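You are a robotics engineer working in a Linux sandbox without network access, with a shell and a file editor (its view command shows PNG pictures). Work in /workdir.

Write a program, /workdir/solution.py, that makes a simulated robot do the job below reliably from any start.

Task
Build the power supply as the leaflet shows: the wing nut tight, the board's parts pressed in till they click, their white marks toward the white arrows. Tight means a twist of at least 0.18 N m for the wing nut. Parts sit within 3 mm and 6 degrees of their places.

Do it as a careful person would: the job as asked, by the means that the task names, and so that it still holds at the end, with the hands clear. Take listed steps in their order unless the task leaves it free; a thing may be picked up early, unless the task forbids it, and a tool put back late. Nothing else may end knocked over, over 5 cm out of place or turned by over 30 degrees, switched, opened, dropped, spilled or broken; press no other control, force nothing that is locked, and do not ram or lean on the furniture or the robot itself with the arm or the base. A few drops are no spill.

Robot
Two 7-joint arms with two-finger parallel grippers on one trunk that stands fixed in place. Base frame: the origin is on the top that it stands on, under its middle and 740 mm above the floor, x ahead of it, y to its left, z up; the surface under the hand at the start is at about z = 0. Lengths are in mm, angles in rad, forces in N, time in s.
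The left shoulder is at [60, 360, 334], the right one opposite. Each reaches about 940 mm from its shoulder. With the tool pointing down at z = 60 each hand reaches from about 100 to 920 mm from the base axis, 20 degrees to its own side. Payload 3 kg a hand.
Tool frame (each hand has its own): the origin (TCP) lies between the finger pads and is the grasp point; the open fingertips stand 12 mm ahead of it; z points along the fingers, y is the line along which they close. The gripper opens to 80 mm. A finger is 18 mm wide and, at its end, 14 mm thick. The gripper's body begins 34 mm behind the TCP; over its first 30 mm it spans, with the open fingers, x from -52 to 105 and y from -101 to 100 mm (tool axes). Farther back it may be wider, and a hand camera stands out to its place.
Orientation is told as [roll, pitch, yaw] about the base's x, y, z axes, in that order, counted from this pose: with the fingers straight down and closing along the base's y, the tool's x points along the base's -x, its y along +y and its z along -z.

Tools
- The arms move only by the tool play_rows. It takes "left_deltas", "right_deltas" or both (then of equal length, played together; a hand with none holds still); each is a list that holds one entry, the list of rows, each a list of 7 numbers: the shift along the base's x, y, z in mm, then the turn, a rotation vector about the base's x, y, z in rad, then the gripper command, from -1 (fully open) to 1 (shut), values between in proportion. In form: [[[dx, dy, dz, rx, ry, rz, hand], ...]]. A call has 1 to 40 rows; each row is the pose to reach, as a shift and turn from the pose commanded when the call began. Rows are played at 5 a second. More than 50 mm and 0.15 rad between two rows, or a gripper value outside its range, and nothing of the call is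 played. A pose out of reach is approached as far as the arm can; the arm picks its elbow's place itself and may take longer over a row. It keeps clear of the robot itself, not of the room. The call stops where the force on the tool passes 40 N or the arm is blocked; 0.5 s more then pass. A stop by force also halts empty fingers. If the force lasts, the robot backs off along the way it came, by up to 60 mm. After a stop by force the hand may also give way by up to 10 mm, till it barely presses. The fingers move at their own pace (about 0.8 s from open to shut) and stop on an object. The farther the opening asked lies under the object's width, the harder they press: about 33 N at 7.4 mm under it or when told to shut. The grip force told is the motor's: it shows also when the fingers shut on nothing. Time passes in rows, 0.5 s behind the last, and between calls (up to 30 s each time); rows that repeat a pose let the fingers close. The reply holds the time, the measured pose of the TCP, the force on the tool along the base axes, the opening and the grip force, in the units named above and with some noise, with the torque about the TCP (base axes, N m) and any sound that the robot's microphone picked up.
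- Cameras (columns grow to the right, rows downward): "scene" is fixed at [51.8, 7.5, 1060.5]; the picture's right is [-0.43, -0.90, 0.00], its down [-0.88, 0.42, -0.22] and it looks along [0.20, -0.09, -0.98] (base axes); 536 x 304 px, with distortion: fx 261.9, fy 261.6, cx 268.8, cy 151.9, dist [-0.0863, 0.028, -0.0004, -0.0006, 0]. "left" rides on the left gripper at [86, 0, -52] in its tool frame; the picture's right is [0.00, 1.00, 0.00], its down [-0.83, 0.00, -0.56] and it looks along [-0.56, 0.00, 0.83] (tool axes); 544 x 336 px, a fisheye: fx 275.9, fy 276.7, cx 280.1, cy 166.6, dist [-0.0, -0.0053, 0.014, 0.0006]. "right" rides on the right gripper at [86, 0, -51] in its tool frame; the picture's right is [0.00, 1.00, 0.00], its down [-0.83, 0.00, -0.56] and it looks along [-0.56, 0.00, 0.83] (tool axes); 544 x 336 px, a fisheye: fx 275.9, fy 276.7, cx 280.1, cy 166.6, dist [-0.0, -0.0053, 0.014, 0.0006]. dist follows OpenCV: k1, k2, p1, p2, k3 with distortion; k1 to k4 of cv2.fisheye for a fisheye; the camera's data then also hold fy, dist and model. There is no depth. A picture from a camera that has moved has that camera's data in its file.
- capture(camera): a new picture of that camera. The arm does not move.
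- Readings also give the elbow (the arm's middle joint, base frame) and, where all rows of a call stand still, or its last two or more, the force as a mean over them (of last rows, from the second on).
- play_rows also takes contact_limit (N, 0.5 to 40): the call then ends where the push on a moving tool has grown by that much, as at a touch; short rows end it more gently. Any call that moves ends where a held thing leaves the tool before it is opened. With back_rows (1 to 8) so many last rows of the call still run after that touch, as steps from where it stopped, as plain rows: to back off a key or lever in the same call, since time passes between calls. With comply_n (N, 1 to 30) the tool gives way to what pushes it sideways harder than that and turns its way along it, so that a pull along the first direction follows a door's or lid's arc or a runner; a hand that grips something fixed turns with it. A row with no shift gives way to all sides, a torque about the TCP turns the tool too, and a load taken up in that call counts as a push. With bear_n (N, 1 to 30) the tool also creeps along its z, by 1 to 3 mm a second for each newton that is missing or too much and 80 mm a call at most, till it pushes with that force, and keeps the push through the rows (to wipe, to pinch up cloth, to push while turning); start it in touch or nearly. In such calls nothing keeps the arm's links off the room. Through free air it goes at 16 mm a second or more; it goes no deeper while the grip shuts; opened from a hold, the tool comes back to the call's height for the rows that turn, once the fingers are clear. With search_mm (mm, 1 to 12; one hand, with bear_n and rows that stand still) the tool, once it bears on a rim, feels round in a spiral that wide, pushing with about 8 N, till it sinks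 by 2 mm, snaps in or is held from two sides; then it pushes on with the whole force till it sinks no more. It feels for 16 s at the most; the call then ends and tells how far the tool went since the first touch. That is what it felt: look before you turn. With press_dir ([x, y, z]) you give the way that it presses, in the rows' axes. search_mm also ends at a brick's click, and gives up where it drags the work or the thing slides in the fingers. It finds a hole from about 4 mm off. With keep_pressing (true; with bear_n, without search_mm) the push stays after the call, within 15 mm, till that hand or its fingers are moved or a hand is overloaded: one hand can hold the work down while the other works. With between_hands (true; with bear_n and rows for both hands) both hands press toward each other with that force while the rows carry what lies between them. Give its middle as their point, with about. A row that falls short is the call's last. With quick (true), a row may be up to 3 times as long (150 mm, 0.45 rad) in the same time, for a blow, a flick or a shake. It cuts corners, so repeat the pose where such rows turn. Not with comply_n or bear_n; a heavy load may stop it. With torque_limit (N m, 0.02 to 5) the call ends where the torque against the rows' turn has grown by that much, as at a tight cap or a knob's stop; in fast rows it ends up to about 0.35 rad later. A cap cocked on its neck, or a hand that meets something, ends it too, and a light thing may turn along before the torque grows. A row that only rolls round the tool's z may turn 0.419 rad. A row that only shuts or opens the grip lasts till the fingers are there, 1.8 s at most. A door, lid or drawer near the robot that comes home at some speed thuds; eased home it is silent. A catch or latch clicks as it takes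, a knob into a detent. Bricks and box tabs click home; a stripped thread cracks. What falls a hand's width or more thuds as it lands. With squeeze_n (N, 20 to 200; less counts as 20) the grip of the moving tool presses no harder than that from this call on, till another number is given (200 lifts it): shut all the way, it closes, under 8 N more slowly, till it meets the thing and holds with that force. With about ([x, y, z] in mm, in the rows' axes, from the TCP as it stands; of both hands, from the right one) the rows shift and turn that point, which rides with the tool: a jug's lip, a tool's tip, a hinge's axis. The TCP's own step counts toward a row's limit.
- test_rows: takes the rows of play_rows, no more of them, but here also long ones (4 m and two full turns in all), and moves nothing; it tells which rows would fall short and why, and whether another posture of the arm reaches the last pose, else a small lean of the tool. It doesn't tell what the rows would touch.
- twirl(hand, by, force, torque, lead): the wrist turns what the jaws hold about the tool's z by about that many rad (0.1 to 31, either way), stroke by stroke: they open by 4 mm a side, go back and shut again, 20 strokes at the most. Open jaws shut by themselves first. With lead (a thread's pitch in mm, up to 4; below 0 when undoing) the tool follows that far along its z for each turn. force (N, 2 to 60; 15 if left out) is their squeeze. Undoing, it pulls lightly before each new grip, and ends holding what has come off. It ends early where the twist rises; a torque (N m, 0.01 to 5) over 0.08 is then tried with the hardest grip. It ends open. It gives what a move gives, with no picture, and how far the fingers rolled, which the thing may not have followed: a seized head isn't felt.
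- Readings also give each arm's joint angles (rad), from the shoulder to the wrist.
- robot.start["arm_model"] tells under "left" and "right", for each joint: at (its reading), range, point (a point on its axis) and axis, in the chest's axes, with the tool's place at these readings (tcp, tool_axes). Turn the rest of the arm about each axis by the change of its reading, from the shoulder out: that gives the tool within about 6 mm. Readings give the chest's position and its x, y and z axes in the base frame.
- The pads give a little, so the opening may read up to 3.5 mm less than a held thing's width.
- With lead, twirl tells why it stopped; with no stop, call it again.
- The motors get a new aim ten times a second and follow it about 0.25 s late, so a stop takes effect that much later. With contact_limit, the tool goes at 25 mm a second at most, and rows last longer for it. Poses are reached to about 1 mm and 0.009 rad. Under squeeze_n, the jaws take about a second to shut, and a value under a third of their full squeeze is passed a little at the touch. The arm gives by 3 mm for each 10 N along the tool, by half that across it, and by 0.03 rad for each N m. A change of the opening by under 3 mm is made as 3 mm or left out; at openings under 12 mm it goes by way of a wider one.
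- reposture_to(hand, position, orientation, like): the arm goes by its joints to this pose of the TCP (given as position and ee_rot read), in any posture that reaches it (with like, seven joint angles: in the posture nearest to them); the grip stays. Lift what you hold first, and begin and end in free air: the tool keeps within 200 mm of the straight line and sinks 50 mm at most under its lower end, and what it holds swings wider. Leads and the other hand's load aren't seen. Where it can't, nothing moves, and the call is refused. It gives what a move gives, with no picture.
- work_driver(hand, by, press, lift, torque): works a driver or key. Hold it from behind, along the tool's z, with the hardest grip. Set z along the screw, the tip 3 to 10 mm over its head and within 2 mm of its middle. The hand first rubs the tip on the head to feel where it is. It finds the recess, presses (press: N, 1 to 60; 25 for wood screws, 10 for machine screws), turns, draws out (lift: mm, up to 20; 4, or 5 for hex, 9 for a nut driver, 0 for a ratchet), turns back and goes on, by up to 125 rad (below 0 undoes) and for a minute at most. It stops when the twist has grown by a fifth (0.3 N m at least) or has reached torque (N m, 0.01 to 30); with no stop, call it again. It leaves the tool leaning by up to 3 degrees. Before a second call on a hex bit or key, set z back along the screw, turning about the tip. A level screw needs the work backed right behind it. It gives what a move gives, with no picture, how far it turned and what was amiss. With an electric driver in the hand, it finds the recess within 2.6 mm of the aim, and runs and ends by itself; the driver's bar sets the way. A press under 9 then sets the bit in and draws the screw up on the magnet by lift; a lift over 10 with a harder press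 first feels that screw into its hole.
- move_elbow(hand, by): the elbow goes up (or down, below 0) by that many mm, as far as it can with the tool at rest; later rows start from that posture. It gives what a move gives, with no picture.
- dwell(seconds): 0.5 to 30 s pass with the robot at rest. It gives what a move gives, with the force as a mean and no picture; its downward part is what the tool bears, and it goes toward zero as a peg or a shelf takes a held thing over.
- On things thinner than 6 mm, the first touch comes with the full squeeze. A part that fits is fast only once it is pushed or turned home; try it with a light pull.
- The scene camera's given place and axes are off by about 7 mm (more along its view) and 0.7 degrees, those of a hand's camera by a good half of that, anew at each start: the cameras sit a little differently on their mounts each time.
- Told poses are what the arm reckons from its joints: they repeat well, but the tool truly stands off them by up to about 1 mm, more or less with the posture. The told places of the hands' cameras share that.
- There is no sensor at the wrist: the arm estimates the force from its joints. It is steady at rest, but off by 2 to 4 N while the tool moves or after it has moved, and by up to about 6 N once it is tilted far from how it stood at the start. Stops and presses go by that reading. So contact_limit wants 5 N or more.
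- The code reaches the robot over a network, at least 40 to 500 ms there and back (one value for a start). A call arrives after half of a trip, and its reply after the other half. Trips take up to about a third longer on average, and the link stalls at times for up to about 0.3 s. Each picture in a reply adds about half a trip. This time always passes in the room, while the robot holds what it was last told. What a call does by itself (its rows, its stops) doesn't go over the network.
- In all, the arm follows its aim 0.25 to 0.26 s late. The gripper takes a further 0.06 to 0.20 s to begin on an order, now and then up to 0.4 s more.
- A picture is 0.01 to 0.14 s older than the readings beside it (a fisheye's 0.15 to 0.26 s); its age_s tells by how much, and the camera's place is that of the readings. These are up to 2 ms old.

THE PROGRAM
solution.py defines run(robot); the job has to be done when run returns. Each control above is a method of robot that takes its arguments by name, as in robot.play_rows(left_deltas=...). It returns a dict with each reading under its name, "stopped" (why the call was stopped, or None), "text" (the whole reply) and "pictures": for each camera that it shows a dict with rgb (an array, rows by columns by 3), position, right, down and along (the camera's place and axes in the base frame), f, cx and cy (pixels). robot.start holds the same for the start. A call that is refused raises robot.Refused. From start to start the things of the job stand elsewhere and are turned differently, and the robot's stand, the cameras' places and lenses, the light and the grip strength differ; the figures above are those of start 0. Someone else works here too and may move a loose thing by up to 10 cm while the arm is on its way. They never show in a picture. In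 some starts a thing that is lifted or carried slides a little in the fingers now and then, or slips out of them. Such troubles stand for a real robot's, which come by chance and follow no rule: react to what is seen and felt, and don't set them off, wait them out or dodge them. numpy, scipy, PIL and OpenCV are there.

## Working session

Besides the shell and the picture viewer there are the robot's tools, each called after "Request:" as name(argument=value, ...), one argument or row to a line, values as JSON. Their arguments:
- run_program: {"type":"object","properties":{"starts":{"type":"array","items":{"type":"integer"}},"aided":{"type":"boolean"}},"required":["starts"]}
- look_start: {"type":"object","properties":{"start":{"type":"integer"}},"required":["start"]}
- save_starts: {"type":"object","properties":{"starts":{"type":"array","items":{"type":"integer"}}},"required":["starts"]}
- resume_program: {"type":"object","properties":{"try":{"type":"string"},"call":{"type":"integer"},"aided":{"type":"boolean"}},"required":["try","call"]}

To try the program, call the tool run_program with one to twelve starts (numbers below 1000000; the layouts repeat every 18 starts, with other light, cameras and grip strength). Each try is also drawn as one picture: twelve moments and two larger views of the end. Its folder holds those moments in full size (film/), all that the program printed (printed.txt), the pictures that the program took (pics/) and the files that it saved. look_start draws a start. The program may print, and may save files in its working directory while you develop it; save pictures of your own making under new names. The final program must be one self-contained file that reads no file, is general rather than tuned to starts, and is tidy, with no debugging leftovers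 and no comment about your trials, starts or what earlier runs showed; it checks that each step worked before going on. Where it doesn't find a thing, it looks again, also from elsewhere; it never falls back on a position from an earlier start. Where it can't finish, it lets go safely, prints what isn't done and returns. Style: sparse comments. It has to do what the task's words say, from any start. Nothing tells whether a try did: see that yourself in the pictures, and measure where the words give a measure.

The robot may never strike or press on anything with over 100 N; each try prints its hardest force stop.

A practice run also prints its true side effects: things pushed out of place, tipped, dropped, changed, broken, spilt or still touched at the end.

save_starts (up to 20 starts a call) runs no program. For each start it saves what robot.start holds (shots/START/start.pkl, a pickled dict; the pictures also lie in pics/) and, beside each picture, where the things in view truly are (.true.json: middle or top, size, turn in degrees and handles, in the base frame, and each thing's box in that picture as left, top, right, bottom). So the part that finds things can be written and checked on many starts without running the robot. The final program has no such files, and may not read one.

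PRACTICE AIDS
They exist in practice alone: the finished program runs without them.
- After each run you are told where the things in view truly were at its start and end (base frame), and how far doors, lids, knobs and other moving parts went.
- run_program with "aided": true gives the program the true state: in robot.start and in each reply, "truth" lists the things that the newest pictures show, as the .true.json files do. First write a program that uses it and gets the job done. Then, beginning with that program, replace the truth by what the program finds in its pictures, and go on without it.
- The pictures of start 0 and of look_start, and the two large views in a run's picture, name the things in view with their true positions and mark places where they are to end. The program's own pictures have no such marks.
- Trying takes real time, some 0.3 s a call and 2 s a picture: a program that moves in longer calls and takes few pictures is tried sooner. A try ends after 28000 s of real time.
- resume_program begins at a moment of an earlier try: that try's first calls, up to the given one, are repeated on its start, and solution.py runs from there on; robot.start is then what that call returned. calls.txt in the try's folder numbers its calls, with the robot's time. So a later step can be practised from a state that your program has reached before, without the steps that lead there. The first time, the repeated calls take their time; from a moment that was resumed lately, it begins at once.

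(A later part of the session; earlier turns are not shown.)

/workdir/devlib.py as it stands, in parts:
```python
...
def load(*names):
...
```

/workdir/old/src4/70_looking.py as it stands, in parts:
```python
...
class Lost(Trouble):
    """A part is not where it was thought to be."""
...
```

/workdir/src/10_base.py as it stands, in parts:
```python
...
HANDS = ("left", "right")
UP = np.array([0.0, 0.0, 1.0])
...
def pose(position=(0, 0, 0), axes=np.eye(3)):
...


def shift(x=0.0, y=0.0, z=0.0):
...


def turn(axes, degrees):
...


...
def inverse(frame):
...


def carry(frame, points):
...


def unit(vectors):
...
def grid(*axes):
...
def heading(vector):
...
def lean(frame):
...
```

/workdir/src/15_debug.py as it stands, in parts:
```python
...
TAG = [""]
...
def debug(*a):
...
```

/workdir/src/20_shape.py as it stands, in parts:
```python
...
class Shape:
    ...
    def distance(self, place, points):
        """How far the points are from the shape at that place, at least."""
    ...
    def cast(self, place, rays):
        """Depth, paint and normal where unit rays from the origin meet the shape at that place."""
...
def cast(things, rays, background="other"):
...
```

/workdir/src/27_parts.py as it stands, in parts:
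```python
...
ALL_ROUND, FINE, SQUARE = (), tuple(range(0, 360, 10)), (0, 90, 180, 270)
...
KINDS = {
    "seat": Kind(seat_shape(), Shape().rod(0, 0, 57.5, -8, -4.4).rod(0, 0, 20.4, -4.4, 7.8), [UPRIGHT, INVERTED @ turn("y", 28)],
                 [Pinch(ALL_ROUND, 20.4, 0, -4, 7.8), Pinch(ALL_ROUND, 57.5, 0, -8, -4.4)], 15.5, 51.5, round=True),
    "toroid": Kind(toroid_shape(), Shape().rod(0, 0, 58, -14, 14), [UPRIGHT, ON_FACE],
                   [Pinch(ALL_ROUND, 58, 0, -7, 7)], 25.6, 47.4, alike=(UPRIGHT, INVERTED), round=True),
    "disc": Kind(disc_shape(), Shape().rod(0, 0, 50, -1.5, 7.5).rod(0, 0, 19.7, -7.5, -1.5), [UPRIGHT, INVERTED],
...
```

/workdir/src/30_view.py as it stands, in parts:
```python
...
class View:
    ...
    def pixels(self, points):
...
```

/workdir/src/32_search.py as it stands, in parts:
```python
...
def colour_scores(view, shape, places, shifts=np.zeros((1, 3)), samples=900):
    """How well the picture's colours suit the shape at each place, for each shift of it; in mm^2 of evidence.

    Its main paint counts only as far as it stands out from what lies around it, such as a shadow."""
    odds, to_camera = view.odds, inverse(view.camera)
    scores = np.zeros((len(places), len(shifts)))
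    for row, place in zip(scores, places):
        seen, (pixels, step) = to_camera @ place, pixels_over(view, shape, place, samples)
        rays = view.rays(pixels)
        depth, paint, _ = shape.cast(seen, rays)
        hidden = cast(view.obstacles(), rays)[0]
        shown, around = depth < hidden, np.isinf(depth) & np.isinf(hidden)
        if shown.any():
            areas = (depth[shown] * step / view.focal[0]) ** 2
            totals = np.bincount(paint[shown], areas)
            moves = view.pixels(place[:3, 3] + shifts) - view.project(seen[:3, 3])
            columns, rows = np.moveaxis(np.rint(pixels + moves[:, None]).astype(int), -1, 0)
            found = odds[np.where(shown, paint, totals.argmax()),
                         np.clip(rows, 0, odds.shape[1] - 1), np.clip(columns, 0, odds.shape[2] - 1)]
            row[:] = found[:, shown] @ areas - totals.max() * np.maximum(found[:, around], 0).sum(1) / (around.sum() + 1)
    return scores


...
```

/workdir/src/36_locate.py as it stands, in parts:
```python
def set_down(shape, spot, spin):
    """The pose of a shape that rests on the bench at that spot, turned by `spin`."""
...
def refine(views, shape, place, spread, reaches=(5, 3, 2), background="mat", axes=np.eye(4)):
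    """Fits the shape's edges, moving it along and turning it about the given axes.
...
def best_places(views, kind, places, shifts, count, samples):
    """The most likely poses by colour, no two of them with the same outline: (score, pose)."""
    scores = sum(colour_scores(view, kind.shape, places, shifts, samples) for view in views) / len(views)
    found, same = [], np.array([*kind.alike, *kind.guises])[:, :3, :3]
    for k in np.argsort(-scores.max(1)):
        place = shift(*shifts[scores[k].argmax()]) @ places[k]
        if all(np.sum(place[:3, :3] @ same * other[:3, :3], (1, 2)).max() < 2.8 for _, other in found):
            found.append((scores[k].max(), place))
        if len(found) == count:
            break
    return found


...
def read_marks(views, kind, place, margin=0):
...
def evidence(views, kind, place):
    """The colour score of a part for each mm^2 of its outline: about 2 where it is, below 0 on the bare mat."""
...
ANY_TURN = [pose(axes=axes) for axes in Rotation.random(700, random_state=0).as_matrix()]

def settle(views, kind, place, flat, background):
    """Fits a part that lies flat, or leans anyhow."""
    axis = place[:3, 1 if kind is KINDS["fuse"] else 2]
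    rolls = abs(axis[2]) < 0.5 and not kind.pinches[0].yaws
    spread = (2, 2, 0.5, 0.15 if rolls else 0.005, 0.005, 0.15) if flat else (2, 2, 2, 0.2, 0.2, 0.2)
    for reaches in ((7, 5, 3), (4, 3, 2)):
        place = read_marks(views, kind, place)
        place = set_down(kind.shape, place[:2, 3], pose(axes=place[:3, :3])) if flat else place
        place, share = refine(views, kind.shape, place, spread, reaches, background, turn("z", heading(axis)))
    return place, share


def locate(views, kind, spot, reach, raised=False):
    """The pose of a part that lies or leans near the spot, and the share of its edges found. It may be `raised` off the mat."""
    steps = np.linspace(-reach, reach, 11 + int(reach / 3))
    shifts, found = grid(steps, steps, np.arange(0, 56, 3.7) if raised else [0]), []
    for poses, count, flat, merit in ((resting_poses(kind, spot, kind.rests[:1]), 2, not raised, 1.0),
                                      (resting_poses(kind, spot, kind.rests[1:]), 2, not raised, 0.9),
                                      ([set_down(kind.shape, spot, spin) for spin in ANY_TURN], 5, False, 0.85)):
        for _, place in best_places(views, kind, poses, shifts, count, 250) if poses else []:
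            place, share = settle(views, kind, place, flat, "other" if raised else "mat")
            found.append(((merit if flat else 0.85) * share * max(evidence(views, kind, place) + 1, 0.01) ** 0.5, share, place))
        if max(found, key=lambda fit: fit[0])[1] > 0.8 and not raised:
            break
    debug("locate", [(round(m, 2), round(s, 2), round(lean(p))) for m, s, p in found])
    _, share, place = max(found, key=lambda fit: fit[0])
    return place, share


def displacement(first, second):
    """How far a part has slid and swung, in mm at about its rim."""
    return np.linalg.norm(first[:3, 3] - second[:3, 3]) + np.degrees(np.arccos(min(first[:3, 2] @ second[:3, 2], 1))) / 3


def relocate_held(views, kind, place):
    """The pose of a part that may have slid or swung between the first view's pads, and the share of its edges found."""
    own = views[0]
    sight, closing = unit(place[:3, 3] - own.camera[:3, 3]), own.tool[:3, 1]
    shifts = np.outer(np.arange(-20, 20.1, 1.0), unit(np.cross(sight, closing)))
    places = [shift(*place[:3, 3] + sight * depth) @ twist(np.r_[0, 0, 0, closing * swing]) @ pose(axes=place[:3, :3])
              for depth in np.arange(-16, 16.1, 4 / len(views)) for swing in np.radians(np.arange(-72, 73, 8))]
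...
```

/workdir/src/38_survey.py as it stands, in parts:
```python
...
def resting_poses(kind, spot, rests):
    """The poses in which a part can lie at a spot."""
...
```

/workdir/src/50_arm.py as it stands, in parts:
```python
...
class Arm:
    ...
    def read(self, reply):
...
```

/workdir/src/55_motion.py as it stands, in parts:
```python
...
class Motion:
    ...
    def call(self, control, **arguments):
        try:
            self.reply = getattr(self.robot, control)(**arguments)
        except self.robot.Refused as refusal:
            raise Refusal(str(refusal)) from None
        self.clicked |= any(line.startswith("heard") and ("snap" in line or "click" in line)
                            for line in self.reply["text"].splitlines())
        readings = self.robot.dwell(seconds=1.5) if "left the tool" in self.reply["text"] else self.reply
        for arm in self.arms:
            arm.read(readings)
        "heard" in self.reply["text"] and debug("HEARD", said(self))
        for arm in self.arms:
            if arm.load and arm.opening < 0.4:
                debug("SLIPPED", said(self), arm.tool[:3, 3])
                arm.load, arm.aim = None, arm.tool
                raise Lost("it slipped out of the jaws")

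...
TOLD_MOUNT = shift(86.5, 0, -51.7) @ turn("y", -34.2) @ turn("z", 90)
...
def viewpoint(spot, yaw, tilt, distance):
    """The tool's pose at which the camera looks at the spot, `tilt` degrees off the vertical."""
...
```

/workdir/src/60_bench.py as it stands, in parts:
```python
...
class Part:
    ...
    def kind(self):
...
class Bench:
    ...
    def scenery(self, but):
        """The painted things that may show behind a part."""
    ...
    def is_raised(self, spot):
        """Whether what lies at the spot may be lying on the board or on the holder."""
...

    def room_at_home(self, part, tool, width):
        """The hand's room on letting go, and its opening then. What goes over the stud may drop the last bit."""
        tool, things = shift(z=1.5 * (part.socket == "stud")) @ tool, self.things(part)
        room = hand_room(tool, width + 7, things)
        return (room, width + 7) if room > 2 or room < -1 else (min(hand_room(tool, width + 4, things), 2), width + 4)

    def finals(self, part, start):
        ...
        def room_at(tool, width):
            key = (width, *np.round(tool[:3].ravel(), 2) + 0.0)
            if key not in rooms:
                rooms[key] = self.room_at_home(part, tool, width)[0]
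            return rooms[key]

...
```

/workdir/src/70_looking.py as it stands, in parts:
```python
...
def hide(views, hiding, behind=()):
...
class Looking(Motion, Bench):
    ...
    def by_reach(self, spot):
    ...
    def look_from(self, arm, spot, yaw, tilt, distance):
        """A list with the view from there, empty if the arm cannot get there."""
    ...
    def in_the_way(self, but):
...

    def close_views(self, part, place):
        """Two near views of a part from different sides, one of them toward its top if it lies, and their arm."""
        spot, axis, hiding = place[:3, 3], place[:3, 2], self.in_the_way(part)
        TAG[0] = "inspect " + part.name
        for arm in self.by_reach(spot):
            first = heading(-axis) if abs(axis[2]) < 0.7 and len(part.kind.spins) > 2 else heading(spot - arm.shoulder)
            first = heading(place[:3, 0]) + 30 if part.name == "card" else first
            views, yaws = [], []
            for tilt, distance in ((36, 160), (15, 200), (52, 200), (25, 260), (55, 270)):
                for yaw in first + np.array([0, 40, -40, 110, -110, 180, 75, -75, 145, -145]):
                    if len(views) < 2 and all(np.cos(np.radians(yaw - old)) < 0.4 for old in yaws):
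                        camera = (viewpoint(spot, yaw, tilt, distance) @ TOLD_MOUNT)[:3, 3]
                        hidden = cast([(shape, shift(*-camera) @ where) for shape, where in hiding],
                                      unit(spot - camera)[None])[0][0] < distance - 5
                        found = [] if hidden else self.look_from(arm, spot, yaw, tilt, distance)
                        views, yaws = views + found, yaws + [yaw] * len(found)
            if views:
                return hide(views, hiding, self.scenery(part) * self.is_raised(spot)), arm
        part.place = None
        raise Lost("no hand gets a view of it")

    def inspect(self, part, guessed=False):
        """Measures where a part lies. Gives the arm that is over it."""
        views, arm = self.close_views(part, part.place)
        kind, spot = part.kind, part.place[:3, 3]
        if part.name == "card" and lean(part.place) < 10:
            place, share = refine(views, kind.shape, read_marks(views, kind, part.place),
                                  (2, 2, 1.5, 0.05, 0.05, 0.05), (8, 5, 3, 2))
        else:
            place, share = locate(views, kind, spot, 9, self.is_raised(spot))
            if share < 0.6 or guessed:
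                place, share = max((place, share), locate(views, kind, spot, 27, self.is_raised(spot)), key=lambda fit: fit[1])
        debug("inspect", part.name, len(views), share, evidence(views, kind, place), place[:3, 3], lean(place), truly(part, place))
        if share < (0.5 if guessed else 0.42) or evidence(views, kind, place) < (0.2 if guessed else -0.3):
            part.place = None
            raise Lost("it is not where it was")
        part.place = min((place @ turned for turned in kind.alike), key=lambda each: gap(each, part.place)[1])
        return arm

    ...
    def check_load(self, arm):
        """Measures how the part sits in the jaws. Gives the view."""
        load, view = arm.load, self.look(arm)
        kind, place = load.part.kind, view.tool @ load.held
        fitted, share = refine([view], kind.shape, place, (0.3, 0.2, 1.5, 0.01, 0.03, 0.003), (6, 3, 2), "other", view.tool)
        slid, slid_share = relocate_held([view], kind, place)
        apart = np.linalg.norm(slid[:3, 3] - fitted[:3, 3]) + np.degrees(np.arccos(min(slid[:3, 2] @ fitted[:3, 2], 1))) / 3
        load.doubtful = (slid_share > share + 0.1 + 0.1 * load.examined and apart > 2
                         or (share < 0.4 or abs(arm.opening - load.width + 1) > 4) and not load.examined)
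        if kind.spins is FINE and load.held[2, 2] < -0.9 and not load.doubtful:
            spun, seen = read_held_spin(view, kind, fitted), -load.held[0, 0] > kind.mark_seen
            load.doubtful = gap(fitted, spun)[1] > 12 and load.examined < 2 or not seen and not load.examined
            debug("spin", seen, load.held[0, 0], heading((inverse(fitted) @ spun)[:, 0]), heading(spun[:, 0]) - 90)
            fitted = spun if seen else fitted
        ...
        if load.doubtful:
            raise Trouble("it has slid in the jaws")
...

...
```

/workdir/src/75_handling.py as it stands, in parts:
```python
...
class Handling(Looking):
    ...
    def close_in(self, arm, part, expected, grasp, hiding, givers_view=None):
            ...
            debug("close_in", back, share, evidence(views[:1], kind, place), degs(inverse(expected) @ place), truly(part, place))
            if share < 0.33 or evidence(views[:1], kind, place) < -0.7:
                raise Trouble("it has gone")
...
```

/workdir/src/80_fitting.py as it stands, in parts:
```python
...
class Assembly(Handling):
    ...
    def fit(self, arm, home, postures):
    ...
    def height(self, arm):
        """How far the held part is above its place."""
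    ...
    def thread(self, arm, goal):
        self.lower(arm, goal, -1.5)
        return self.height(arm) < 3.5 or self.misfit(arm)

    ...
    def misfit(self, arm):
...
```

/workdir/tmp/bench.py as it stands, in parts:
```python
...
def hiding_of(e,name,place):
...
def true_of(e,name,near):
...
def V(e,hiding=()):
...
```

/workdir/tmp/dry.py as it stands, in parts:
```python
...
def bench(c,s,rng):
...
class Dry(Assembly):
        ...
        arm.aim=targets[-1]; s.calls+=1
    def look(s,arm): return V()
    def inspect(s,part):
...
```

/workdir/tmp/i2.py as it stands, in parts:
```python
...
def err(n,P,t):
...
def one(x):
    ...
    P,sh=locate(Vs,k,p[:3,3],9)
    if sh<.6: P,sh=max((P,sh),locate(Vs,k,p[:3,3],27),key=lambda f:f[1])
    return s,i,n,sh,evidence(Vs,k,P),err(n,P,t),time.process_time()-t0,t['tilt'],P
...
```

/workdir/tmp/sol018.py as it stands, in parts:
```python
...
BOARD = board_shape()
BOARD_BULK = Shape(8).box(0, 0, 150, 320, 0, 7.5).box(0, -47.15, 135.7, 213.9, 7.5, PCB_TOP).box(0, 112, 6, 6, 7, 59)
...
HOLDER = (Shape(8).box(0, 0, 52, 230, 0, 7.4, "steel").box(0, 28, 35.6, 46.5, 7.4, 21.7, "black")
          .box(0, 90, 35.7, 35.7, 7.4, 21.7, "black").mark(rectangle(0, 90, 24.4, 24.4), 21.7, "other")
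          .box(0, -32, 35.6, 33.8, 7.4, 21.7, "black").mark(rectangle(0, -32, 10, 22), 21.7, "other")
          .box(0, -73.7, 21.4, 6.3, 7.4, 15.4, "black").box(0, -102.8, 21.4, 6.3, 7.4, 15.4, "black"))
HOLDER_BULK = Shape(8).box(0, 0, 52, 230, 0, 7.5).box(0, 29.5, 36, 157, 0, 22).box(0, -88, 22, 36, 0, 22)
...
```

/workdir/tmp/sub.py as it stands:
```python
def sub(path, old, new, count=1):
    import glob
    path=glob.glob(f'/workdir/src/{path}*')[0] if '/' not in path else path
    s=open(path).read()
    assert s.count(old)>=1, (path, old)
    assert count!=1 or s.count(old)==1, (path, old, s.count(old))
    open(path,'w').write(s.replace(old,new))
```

View /workdir/tmp/a.png

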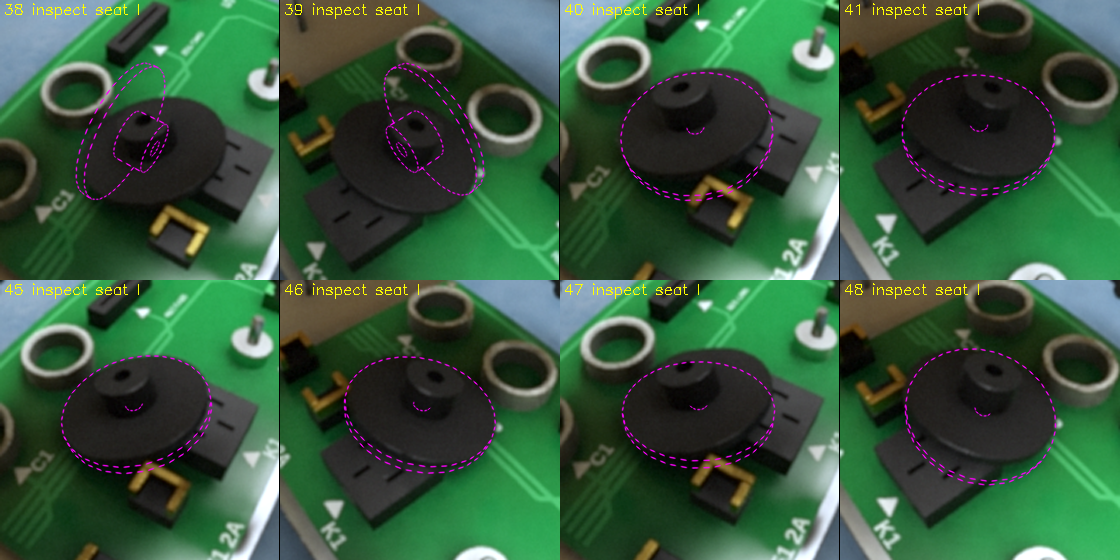

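```bash
cd /workdir && cat > tmp/rz.py <<'E'
exec(open('tmp/bench.py').read())
import time, multiprocessing as mp
exec(open('tmp/i2.py').read().split("def err")[1].split("def one")[0].join(["def err",""]))
J=[]
for d in sorted(glob.glob('runs/0[23][0-9]_*/log.pkl')):
    if d<'runs/027': continue
    L=pickle.load(open(d,'rb')); i=0
    while i<len(L)-1:
        e=L[i]
        if e['tag'].startswith('inspect'):
            n=e['tag'].split()[1]; es=[x for x in L[i:i+2] if x['tag']==e['tag']]; i+=len(es)-1
            cam=e['tool']@e['mount']; ps=[p for m,p,f in e['parts'] if m==n and p is not None]
            if ps and n!='card':
                p=min(ps,key=lambda p:-unit(carry(inverse(cam),p[:3,3]))[2]); t=true_of(e,n,p[:3,3])
                if t and np.linalg.norm(p[:2,3]-t['centre'][:2])<27 and any(s.distance(w,np.array([[*p[:2,3],5]]))[0]<12 for s,w in [(BOARD_BULK,e['board'])]+[(HOLDER_BULK,e['fixed'][1])]*(e['fixed'][1] is not None)): J.append((d[5:-8],i,n,p,t,es))
        i+=1
def one(x):
    s,i,n,p,t,es=x; Vs=[V(e,hiding_of(e,n,p)) for e in es]; t0=time.process_time(); k=KINDS[n]; e=es[0]
    for v in Vs: v.behind=[(BOARD,e['board']),(HOLDER,e['fixed'][1])]+[(KINDS[m].shape,e['board']@f) for m,_,f in e['parts'] if f is not None]
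    prod.debug=lambda *a:print('   ',*a) if len(sys.argv)>1 else None
    f=(lambda r:locate(Vs,k,p[:3,3],r,True)) if locate.__code__.co_argcount==5 else (lambda r:locate(Vs,k,p[:3,3],r))
    P,sh=f(9)
    if sh<.6: P,sh=max((P,sh),f(27),key=lambda f:f[1])
    print(s,i,n,round(sh,2),round(evidence(Vs,k,P),2),np.round(err(n,P,t),1),t['tilt'],t['centre'][2],round(time.process_time()-t0),flush=True)
if __name__=='__main__':
    with mp.Pool(2) as pool: pool.map(one,J,1)
E
python - <<'E'
exec(open('tmp/sub.py').read())
sub('32','''    """How well the picture's colours suit the shape at each place, for each shift of it; in mm^2 of evidence.
''','''    """How well the picture's colours suit the shape at each place, for each of its shifts; in mm^2 of evidence.
''')
sub('32','''    scores = np.zeros((len(places), len(shifts)))
    for row, place in zip(scores, places):
''','''    scores = np.zeros((len(places), shifts.shape[-2]))
    for row, place, steps in zip(scores, places, np.broadcast_to(shifts, (*scores.shape, 3))):
''')
sub('32','view.pixels(place[:3, 3] + shifts)','view.pixels(place[:3, 3] + steps)')
sub('36','''    found, same = [], np.array([*kind.alike, *kind.guises])[:, :3, :3]
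    for k in np.argsort(-scores.max(1)):
        place = shift(*shifts[scores[k].argmax()]) @ places[k]
''','''    found, shifts = [], np.broadcast_to(shifts, (*scores.shape, 3))
    same = np.array([*kind.alike, *kind.guises] + [turn("z", spin) for spin in FINE if not kind.pinches[0].yaws])[:, :3, :3]
    for k in np.argsort(-scores.max(1)):
        place = shift(*shifts[k, scores[k].argmax()]) @ places[k]
''')
old=open('src/36_locate.py').read()
a=old.index('def settle'); b=old.index('def displacement')
new='''def settle(views, kind, place, flat, background):
    """Fits a part that lies flat, or leans anyhow. A wide fit may take a shadow for the outline, so a narrow one is kept in reserve."""
    axis, start = place[:3, 1 if kind is KINDS["fuse"] else 2], place
    rolls = abs(axis[2]) < 0.5 and not kind.pinches[0].yaws
    spread = (2, 2, 0.5, 0.15 if rolls else 0.005, 0.005, 0.15) if flat else (2, 2, 2, 0.2, 0.2, 0.2)
    for reaches in ((7, 5, 3), (4, 3, 2)):
        place = read_marks(views, kind, place)
        place = set_down(kind.shape, place[:2, 3], pose(axes=place[:3, :3])) if flat else place
        place, share = refine(views, kind.shape, place, spread, reaches, background, turn("z", heading(axis)))
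        if reaches[0] > 4 and evidence(views, kind, place) < evidence(views, kind, start) - 0.7:
            place = start
    return place, share


class Relief:
    """The heights of the things round a spot."""

    def __init__(self, things, spot):
        steps = np.arange(-90, 91, 2.0)
        self.corner = spot[:2] - 90
        points = grid(steps + spot[0], steps + spot[1], np.arange(0, 66, 2.0))
        solid = np.any([[shape.distance(place, row) < 0.5 for row in np.split(points, len(steps))] for shape, place in things], 0)
        self.heights = (points[:, 2] * solid.ravel()).reshape(len(steps), len(steps), -1).max(2)

    def lifts(self, shape, place, shifts=np.zeros((1, 3))):
        """How far the shape has to rise to rest on the things, for each shift of it."""
        rims = shape.ends[::len(shape.ends) // 90 + 1, 0]
        points = carry(place, np.vstack([rims * (share, share, 1) for share in (1, 0.65, 0.3)]))
        cells = np.clip(np.rint((points + shifts[:, None])[..., :2] / 2 - self.corner / 2), 0, len(self.heights) - 1).astype(int)
        return (self.heights[cells[..., 1], cells[..., 0]] - points[:, 2]).max(1)

    def perch(self, shape, places, shifts):
        """The places raised onto the things, and for each the shifts that follow their tops or sink a little into them."""
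        lifts = np.array([self.lifts(shape, place, shifts) for place in places])
        middles = np.median(lifts, 1)
        return ([shift(z=middle) @ place for middle, place in zip(middles, places)],
                np.hstack([shifts + (lifts - middles[:, None] + sink)[..., None] * UP for sink in (1, -3, -7)]))


def merit(views, kind, place, share):
    return share * max(evidence(views, kind, place) + 1, 0.01) ** 0.5


def locate(views, kind, spot, reach):
    """The pose of a part that lies or leans near the spot, on the mat or on what is behind it; and the share of its edges found."""
    steps = np.linspace(-reach, reach, 11 + int(reach / 3))
    relief, found = views[0].behind and Relief(views[0].behind, spot), []
    for poses, count, flat, chance in ((resting_poses(kind, spot, kind.rests[:1]), 2, not relief, 1.0),
                                       (resting_poses(kind, spot, kind.rests[1:]), 2, not relief, 0.9),
                                       ([set_down(kind.shape, spot, spin) for spin in ANY_TURN], 5, False, 0.85)):
        shifts = grid(steps, steps, [0])
        if relief and poses:
            poses, shifts = relief.perch(kind.shape, poses, shifts)
        for _, place in best_places(views, kind, poses, shifts, count, 250) if poses else []:
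            place, share = settle(views, kind, place, flat, "other" if relief else "mat")
            odd = relief.lifts(kind.shape, place)[0] / 16 if relief else 0
            found.append(((chance if flat else 0.85) * merit(views, kind, place, share) / (1 + odd ** 2), share, place))
        if max(found, key=lambda fit: fit[0])[1] > 0.8 and not relief:
            break
    debug("locate", [(round(m, 2), round(s, 2), round(lean(p))) for m, s, p in found])
    _, share, place = max(found, key=lambda fit: fit[0])
    return place, share


'''
open('src/36_locate.py','w').write(old[:a]+new+old[b:])
E
OMP_NUM_THREADS=1 timeout 570 python tmp/rz.py
```

```text
029_start26 41 seat 0.63 2.02 [0.7 0.9 0. ] 19 33.0 12
029_start26 39 seat 0.85 2.21 [0.7 0.4 0. ] 19 33.0 12
029_start26 46 seat 0.83 2.01 [1.2 0.6 0. ] 19 33.0 10
029_start26 48 seat 0.64 2.0 [1.1 0.6 0. ] 19 33.0 11
029_start26 50 seat 0.8 2.06 [0.6 0.5 0. ] 19 33.0 11
029_start26 97 toroid 0.81 2.18 [0.6 1.1 0. ] 14 20.0 11
029_start26 99 toroid 0.83 2.17 [0.7 0.6 0. ] 14 20.0 11
029_start27 74 nut 0.79 0.88 [0.9 0.1 0.6] 89 7.0 10
029_start27 76 nut 0.75 0.85 [1.1 0.3 0.2] 89 7.0 10
029_start27 81 nut 0.76 0.74 [0.2 0.5 1.2] 90 7.0 11
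029_start27 220 plug 0.93 2.74 [0.8 0.2 0.7] 90 13.0 14
```

```bash
cd /workdir && python - <<'E'
exec(open('tmp/sub.py').read())
sub('70','''            place, share = locate(views, kind, spot, 9, self.is_raised(spot))
            if share < 0.6 or guessed:
                place, share = max((place, share), locate(views, kind, spot, 27, self.is_raised(spot)), key=lambda fit: fit[1])
''','''            place, share = locate(views, kind, spot, 9)
            if share < 0.65 or merit(views, kind, place, share) < 0.95 or guessed:
                place, share = max((place, share), locate(views, kind, spot, 27), key=lambda fit: merit(views, kind, *fit))
''')
old=open('src/70_looking.py').read()
a=old.index('    def close_views'); b=old.index('    def inspect')
new='''    def close_views(self, part, place):
        """Two near views of a part from different sides, the first toward its top if it lies, and the first one's arm."""
        spot, axis, hiding = place[:3, 3], place[:3, 2], self.in_the_way(part)
        views, yaws = [], []
        TAG[0] = "inspect " + part.name
        for arm in self.by_reach(spot):
            first = heading(-axis) if abs(axis[2]) < 0.7 and len(part.kind.spins) > 2 else heading(spot - arm.shoulder)
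            first = heading(place[:3, 0]) + 30 if part.name == "card" else first
            for tilt, distance in ((36, 160), (15, 200), (52, 200), (25, 260), (55, 270)):
                for yaw in first + np.array([0, 40, -40, 110, -110, 180, 75, -75, 145, -145]):
                    if len(views) < 2 and all(np.cos(np.radians(yaw - old)) < 0.4 + 0.35 * (distance > 250) for old in yaws):
                        camera = (viewpoint(spot, yaw, tilt, distance) @ TOLD_MOUNT)[:3, 3]
                        hidden = cast([(shape, shift(*-camera) @ where) for shape, where in hiding],
                                      unit(spot - camera)[None])[0][0] < distance - 5
                        found = [] if hidden else self.look_from(arm, spot, yaw, tilt, distance)
                        views, yaws = views + found, yaws + [yaw] * len(found)
        if not views:
            part.place = None
            raise Lost("no hand gets a view of it")
        return hide(views, hiding, self.scenery(part) * self.is_raised(spot)), self.arms[HANDS.index(views[0].hand)]

'''
open('src/70_looking.py','w').write(old[:a]+new+old[b:])
sub('75','''if share < 0.33 or evidence(views[:1], kind, place) < -0.7:''','''if share < 0.3 or back is not None and evidence(views[:1], kind, place) < -0.8:''')
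sub('70','''        fitted, share = refine([view], kind.shape, place, (0.3, 0.2, 1.5, 0.01, 0.03, 0.003), (6, 3, 2), "other", view.tool)
''','''        across = max(0.2, (load.width - arm.opening - 1.2) / 2)
        fitted, share = refine([view], kind.shape, place, (0.3, across, 1.5, 0.01, 0.03, 0.003), (6, 3, 2), "other", view.tool)
''')
sub('60','''    def room_at_home(self, part, tool, width):
        """The hand's room on letting go, and its opening then. What goes over the stud may drop the last bit."""
        tool, things = shift(z=1.5 * (part.socket == "stud")) @ tool, self.things(part)''','''    def room_at_home(self, part, tool, width, drop=2.8):
        """The hand's room on letting go, and its opening then. What goes over the stud may drop the last bit."""
        tool, things = shift(z=drop * (part.socket == "stud")) @ tool, self.things(part)''')
sub('60','self.room_at_home(part, tool, width)[0]\n            return rooms','self.room_at_home(part, tool, width, 1.5)[0]\n            return rooms')
sub('80','return self.height(arm) < 3.5 or self.misfit(arm)','return self.height(arm) < 4 or self.misfit(arm)')
E
cat src/45_grasp.py; sed -i 's/if sh<.6: P,sh=max((P,sh),locate(Vs,k,p\[:3,3\],27),key=lambda f:f\[1\])/if sh<.65 or merit(Vs,k,P,sh)<.95: P,sh=max((P,sh),locate(Vs,k,p[:3,3],27),key=lambda f:merit(Vs,k,*f))/' tmp/i2.py; OMP_NUM_THREADS=1 python tmp/c1.py | grep -E "prior|settle"; OMP_NUM_THREADS=1 timeout 550 python tmp/i2.py all
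```

```text
# ---------------------------------------------------------------- grasps

class Field:
    """Distances to a shape, in a table."""

    def __init__(self, shape, step):
        self.low, self.step = shape.corners.min(0) - 12, step
        xs, ys, zs = (np.arange(low, high + 12 + step, step) for low, high in zip(self.low, shape.corners.max(0)))
        self.table = np.array([shape.distance(np.eye(4), grid([x], ys, zs)).reshape(len(ys), -1) for x in xs], np.float32)

    def distance(self, points):
        cells = np.clip(((points - self.low) / self.step + 0.5).astype(int), 0, np.array(self.table.shape) - 1)
        return self.table[cells[..., 0], cells[..., 1], cells[..., 2]]


PALM_FIELD, FINGER_FIELD = Field(PALM, 2.0), Field(FINGER, 0.5)


def hand_distance(points, opening):
    """How far points, given in the tool's frame, are from the hand."""
    mirrored = points.copy()
    mirrored[..., 1] = np.abs(points[..., 1]) - opening / 2
    return np.minimum(PALM_FIELD.distance(points), FINGER_FIELD.distance(mirrored))


@cache
def hand_points(opening):
    points = np.vstack([carry(place, shape.ends[:, 0]) for shape, place in hand_shapes(opening)])
    return points[np.unique(np.rint(points / 2), axis=0, return_index=True)[1]]


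def hand_room(tool, opening, things):
    """The gap between the hand and the nearest of the things, up to 10 mm."""
    points, room = carry(tool, hand_points(round(opening, 1))), 10.0
    for shape, place in things:
        if shape.distance(place, carry(tool, [(0, 0, -70)]))[0] < 170:
            theirs = carry(inverse(tool) @ place, shape.ends[:, 0])
            room = min(room, shape.distance(place, points).min(), hand_distance(theirs, opening).min())
    return room


@dataclass(eq=False)
class Grasp:
    tool: np.ndarray        # in the part's frame
    width: float
    cost: float
    way: tuple              # which pinch, yaw and tilt
    squared: object = None  # the grasp that it becomes if the jaws turn the part as they close


@cache
def pinch_table(pinch, tilt):
    """Levels on the part's axis and depths in the jaws for a pinch, with costs. Long contacts cost little."""
    breadth, low, high = pinch.breadth, pinch.low, pinch.high
    face = grid(np.linspace(-breadth, breadth, 1 + 2 * int(breadth)), [0], np.linspace(low, high, 1 + 2 * int(high - low)))
    spots = (grid(np.arange(low - 9, high + 9, 0.5 if high - low < 15 else 1.5), [3]) if tilt % 180 == 0
             else grid(np.arange(low - 6, high + 6.1, 2.0), np.arange(1.5, 11.6, 1.0)))
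    rows = []
    for level, depth in spots:
        touch = carry(inverse(shift(z=level) @ turn("y", tilt) @ DOWN @ shift(z=3 - depth)), face)[:, ::2]
        touch = touch[np.all(np.abs(touch) < 8.6, 1)]
        if len(touch) > 2:
            span, margin = np.sqrt(12 * touch.var(0).sum()), 9 - np.abs(touch.mean(0)).max()
            rows.append((level, depth, (max(15 - span, 0) / 7) ** 2 + (max(8 - margin, 0) / 4) ** 2))
    return np.array(sorted(rows, key=lambda row: row[2])).reshape(-1, 3)


def grasps(kind, place, tilts, most_lean, start=0):
    """The pinches of a part at that place that come from above and clear the bench, cheapest first.

    The yaws round a cylinder are counted from `start`."""
    found = []
    for number, pinch in enumerate(kind.pinches):
        base = place @ pinch.frame
        for yaw, tilt in grid(pinch.yaws or np.arange(0, 360, 30) + start, tilts):
            frame = turn("z", yaw) @ turn("y", tilt) @ DOWN
            upward = (base @ frame)[2, :3]
            leaning, slope = np.degrees([np.arccos(np.clip(-upward[2], -1, 1)), np.arcsin(min(abs(upward[1]), 1))])
            if leaning > most_lean or slope > (35 if pinch.yaws else 20):
                continue
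            rows = pinch_table(pinch, tilt)
            lowest = (hand_points(pinch.width + 7) @ upward).min()
            rows = rows[base[2, 3] + rows[:, 0] * base[2, 2] - rows[:, 1] * upward[2] + lowest > 0.6]
            for level, depth, cost in rows[np.unique(rows[:, 0], return_index=True)[1]]:
                found.append(Grasp(pinch.frame @ shift(z=level) @ frame @ shift(z=-depth), pinch.width,
                                   cost + 0.5 * (leaning / 45) ** 2 + (slope / 15) ** 2, (number, yaw, tilt)))
    return sorted(found, key=lambda grasp: grasp.cost)


def hands_apart(lift, finals):
    """The gaps between a hand that holds a part and another in each of the final grasps, all of one width."""
    steps = inverse(lift.tool) @ np.array([final.tool for final in finals])
    back, gaps = np.linalg.inv(steps), np.full(len(finals), 10.0)
    for stride, own_play, their_play in ((13, 0, HANDOVER_PLAY), (1, 0, HANDOVER_PLAY), (1, HANDOVER_PLAY, 0)):
        own, theirs = lift.width + own_play, finals[0].width + their_play
        for frames, moved, fixed in ((steps, theirs, own), (back, own, theirs)):
            clear, points = gaps > 2, hand_points(moved)[::stride]
            points = points[points[:, 2] > -90] @ frames[clear, :3, :3].transpose(0, 2, 1) + frames[clear, None, :3, 3]
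            gaps[clear] = np.minimum(gaps[clear], hand_distance(points, fixed).min(1))
    return gaps


HANDOVER_PLAY = 8
144 prior [-2.21 -1.73 -0.5 ] 1.402385645153138
  settle [-0.71 -6.61 -0.72] -76 0.5834671119792346 1.5400404369651615
  settle [ 3.23 -5.7  -1.02] -104 0.37331713947980527 1.035434952231595
169 prior [-2.97 -1.48 -0.84] 0.743271657779332
  settle [ 1.47 -4.5  -0.73] -55 0.6806488356924196 0.2726612284611642
  settle [ 6.77 -2.76 -0.75] -79 0.39749207787938157 0.4241516610304321
150 prior [-10.76  18.27  -0.74] -0.9550477664450325
  settle [ 3.07  3.99 -0.3 ] 100 0.4586809067101538 1.0177189327214557
  settle [ 0.31 11.97 -0.75] 74 0.3588112295949263 -0.17115162267593018
seat 12 share [0.74 0.88 0.93] ev [1.97 3.25] t 0.9 bad 1
     27/8 46 0.76 [3.6 0.4 0. ] 180
toroid 12 share [0.67 0.79 0.81] ev [1.97 2.23] t 2.7 bad 2
     18/8 18 0.67 [5.3 0.8 0. ] 0
     27/8 111 0.78 [3.9 1.2 0. ] 0
disc 16 share [0.67 0.82 0.85] ev [1.74 3.32] t 1.0 bad 0
nut 44 share [0.69 0.75 0.79] ev [0.75 1.27] t 3.9 bad 0
capacitor 23 share [0.6  0.67 0.73] ev [0.36 1.67] t 7.2 bad 2
     27/8 647 0.6 [5.4 0.1 0.2] 90
     27/8 689 0.68 [4.4 0.4 1.5] 90
sink 20 share [0.61 0.75 0.8 ] ev [2.3  2.97] t 4.0 bad 0
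fuse 13 share [0.73 0.77 0.81] ev [0.6  1.81] t 2.3 bad 0
relay 8 share [0.76 0.81 0.83] ev [1.46 2.38] t 1.5 bad 0
knob 14 share [0.78 0.91 0.92] ev [1.88 2.5 ] t 1.0 bad 0
plug 8 share [0.68 0.78 0.82] ev [2.63 2.9 ] t 2.7 bad 0
```

```bash
cd /workdir && python - <<'E'
exec(open('tmp/sub.py').read())
sub('55','''            arm.read(readings)
''','''            arm.read(readings)
            if any(f"the {arm.hand} " in line and "leant on" in line for line in self.reply["text"].splitlines()):
                arm.refused.append(arm.joints)
''')
E
grep -h -o "the [a-z ]* leant on [a-z ]*" runs/*/dbg.txt runs/*/printed.txt | sort | uniq -c
export OMP_NUM_THREADS=1; (python tmp/dry.py "[8,14,3,0,1,4,5,6,7]" > tmp/d1.txt 2>&1 &); (python tmp/dry.py "[2,9,10,11,12,13,15,16,17]" > tmp/d2.txt 2>&1 &) ; sleep 570; cat tmp/d1.txt tmp/d2.txt
```

```text
      4 the left forearm leant on something
Traceback (most recent call last):
  File "/workdir/tmp/dry.py", line 59, in <module>
    try: c.persist(lambda: c.advance(part), lambda: part.fitted is not None)
         ~~~~~~~~~^^^^^^^^^^^^^^^^^^^^^^^^^^^^^^^^^^^^^^^^^^^^^^^^^^^^^^^^^^
  File "80", line 38, in persist
  File "/workdir/tmp/dry.py", line 59, in <lambda>
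    try: c.persist(lambda: c.advance(part), lambda: part.fitted is not None)
                           ~~~~~~~~~^^^^^^
  File "80", line 50, in advance
  File "75", line 9, in fetch
  File "/workdir/tmp/dry.py", line 31, in inspect
    v,arm=s.close_views(part,part.place); s.notes.append(f'v{arm.hand[0]}{len(v)}'); return arm
          ~~~~~~~~~~~~~^^^^^^^^^^^^^^^^^
  File "70", line 184, in close_views
AttributeError: 'V' object has no attribute 'hand'
Traceback (most recent call last):
  File "/workdir/tmp/dry.py", line 59, in <module>
    try: c.persist(lambda: c.advance(part), lambda: part.fitted is not None)
         ~~~~~~~~~^^^^^^^^^^^^^^^^^^^^^^^^^^^^^^^^^^^^^^^^^^^^^^^^^^^^^^^^^^
  File "80", line 38, in persist
  File "/workdir/tmp/dry.py", line 59, in <lambda>
    try: c.persist(lambda: c.advance(part), lambda: part.fitted is not None)
                           ~~~~~~~~~^^^^^^
  File "80", line 50, in advance
  File "75", line 9, in fetch
  File "/workdir/tmp/dry.py", line 31, in inspect
    v,arm=s.close_views(part,part.place); s.notes.append(f'v{arm.hand[0]}{len(v)}'); return arm
          ~~~~~~~~~~~~~^^^^^^^^^^^^^^^^^
  File "70", line 184, in close_views
AttributeError: 'V' object has no attribute 'hand'
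```

```bash
cd /workdir && sed -i 's/def look(s,arm): return V()/def look(s,arm): v=V(); v.hand=arm.hand; return v/' tmp/dry.py
export OMP_NUM_THREADS=1; python tmp/dry.py "[8,14,3,0,1,4,5,6,7]" > tmp/d1.txt 2>&1 & python tmp/dry.py "[2,9,10,11,12,13,15,16,17]" > tmp/d2.txt 2>&1 ; wait; cat tmp/d1.txt tmp/d2.txt
```

```text
Still running in the background as job /tmp/bash_jobs.1000/b6c00ad35103 (pid 8662).
```

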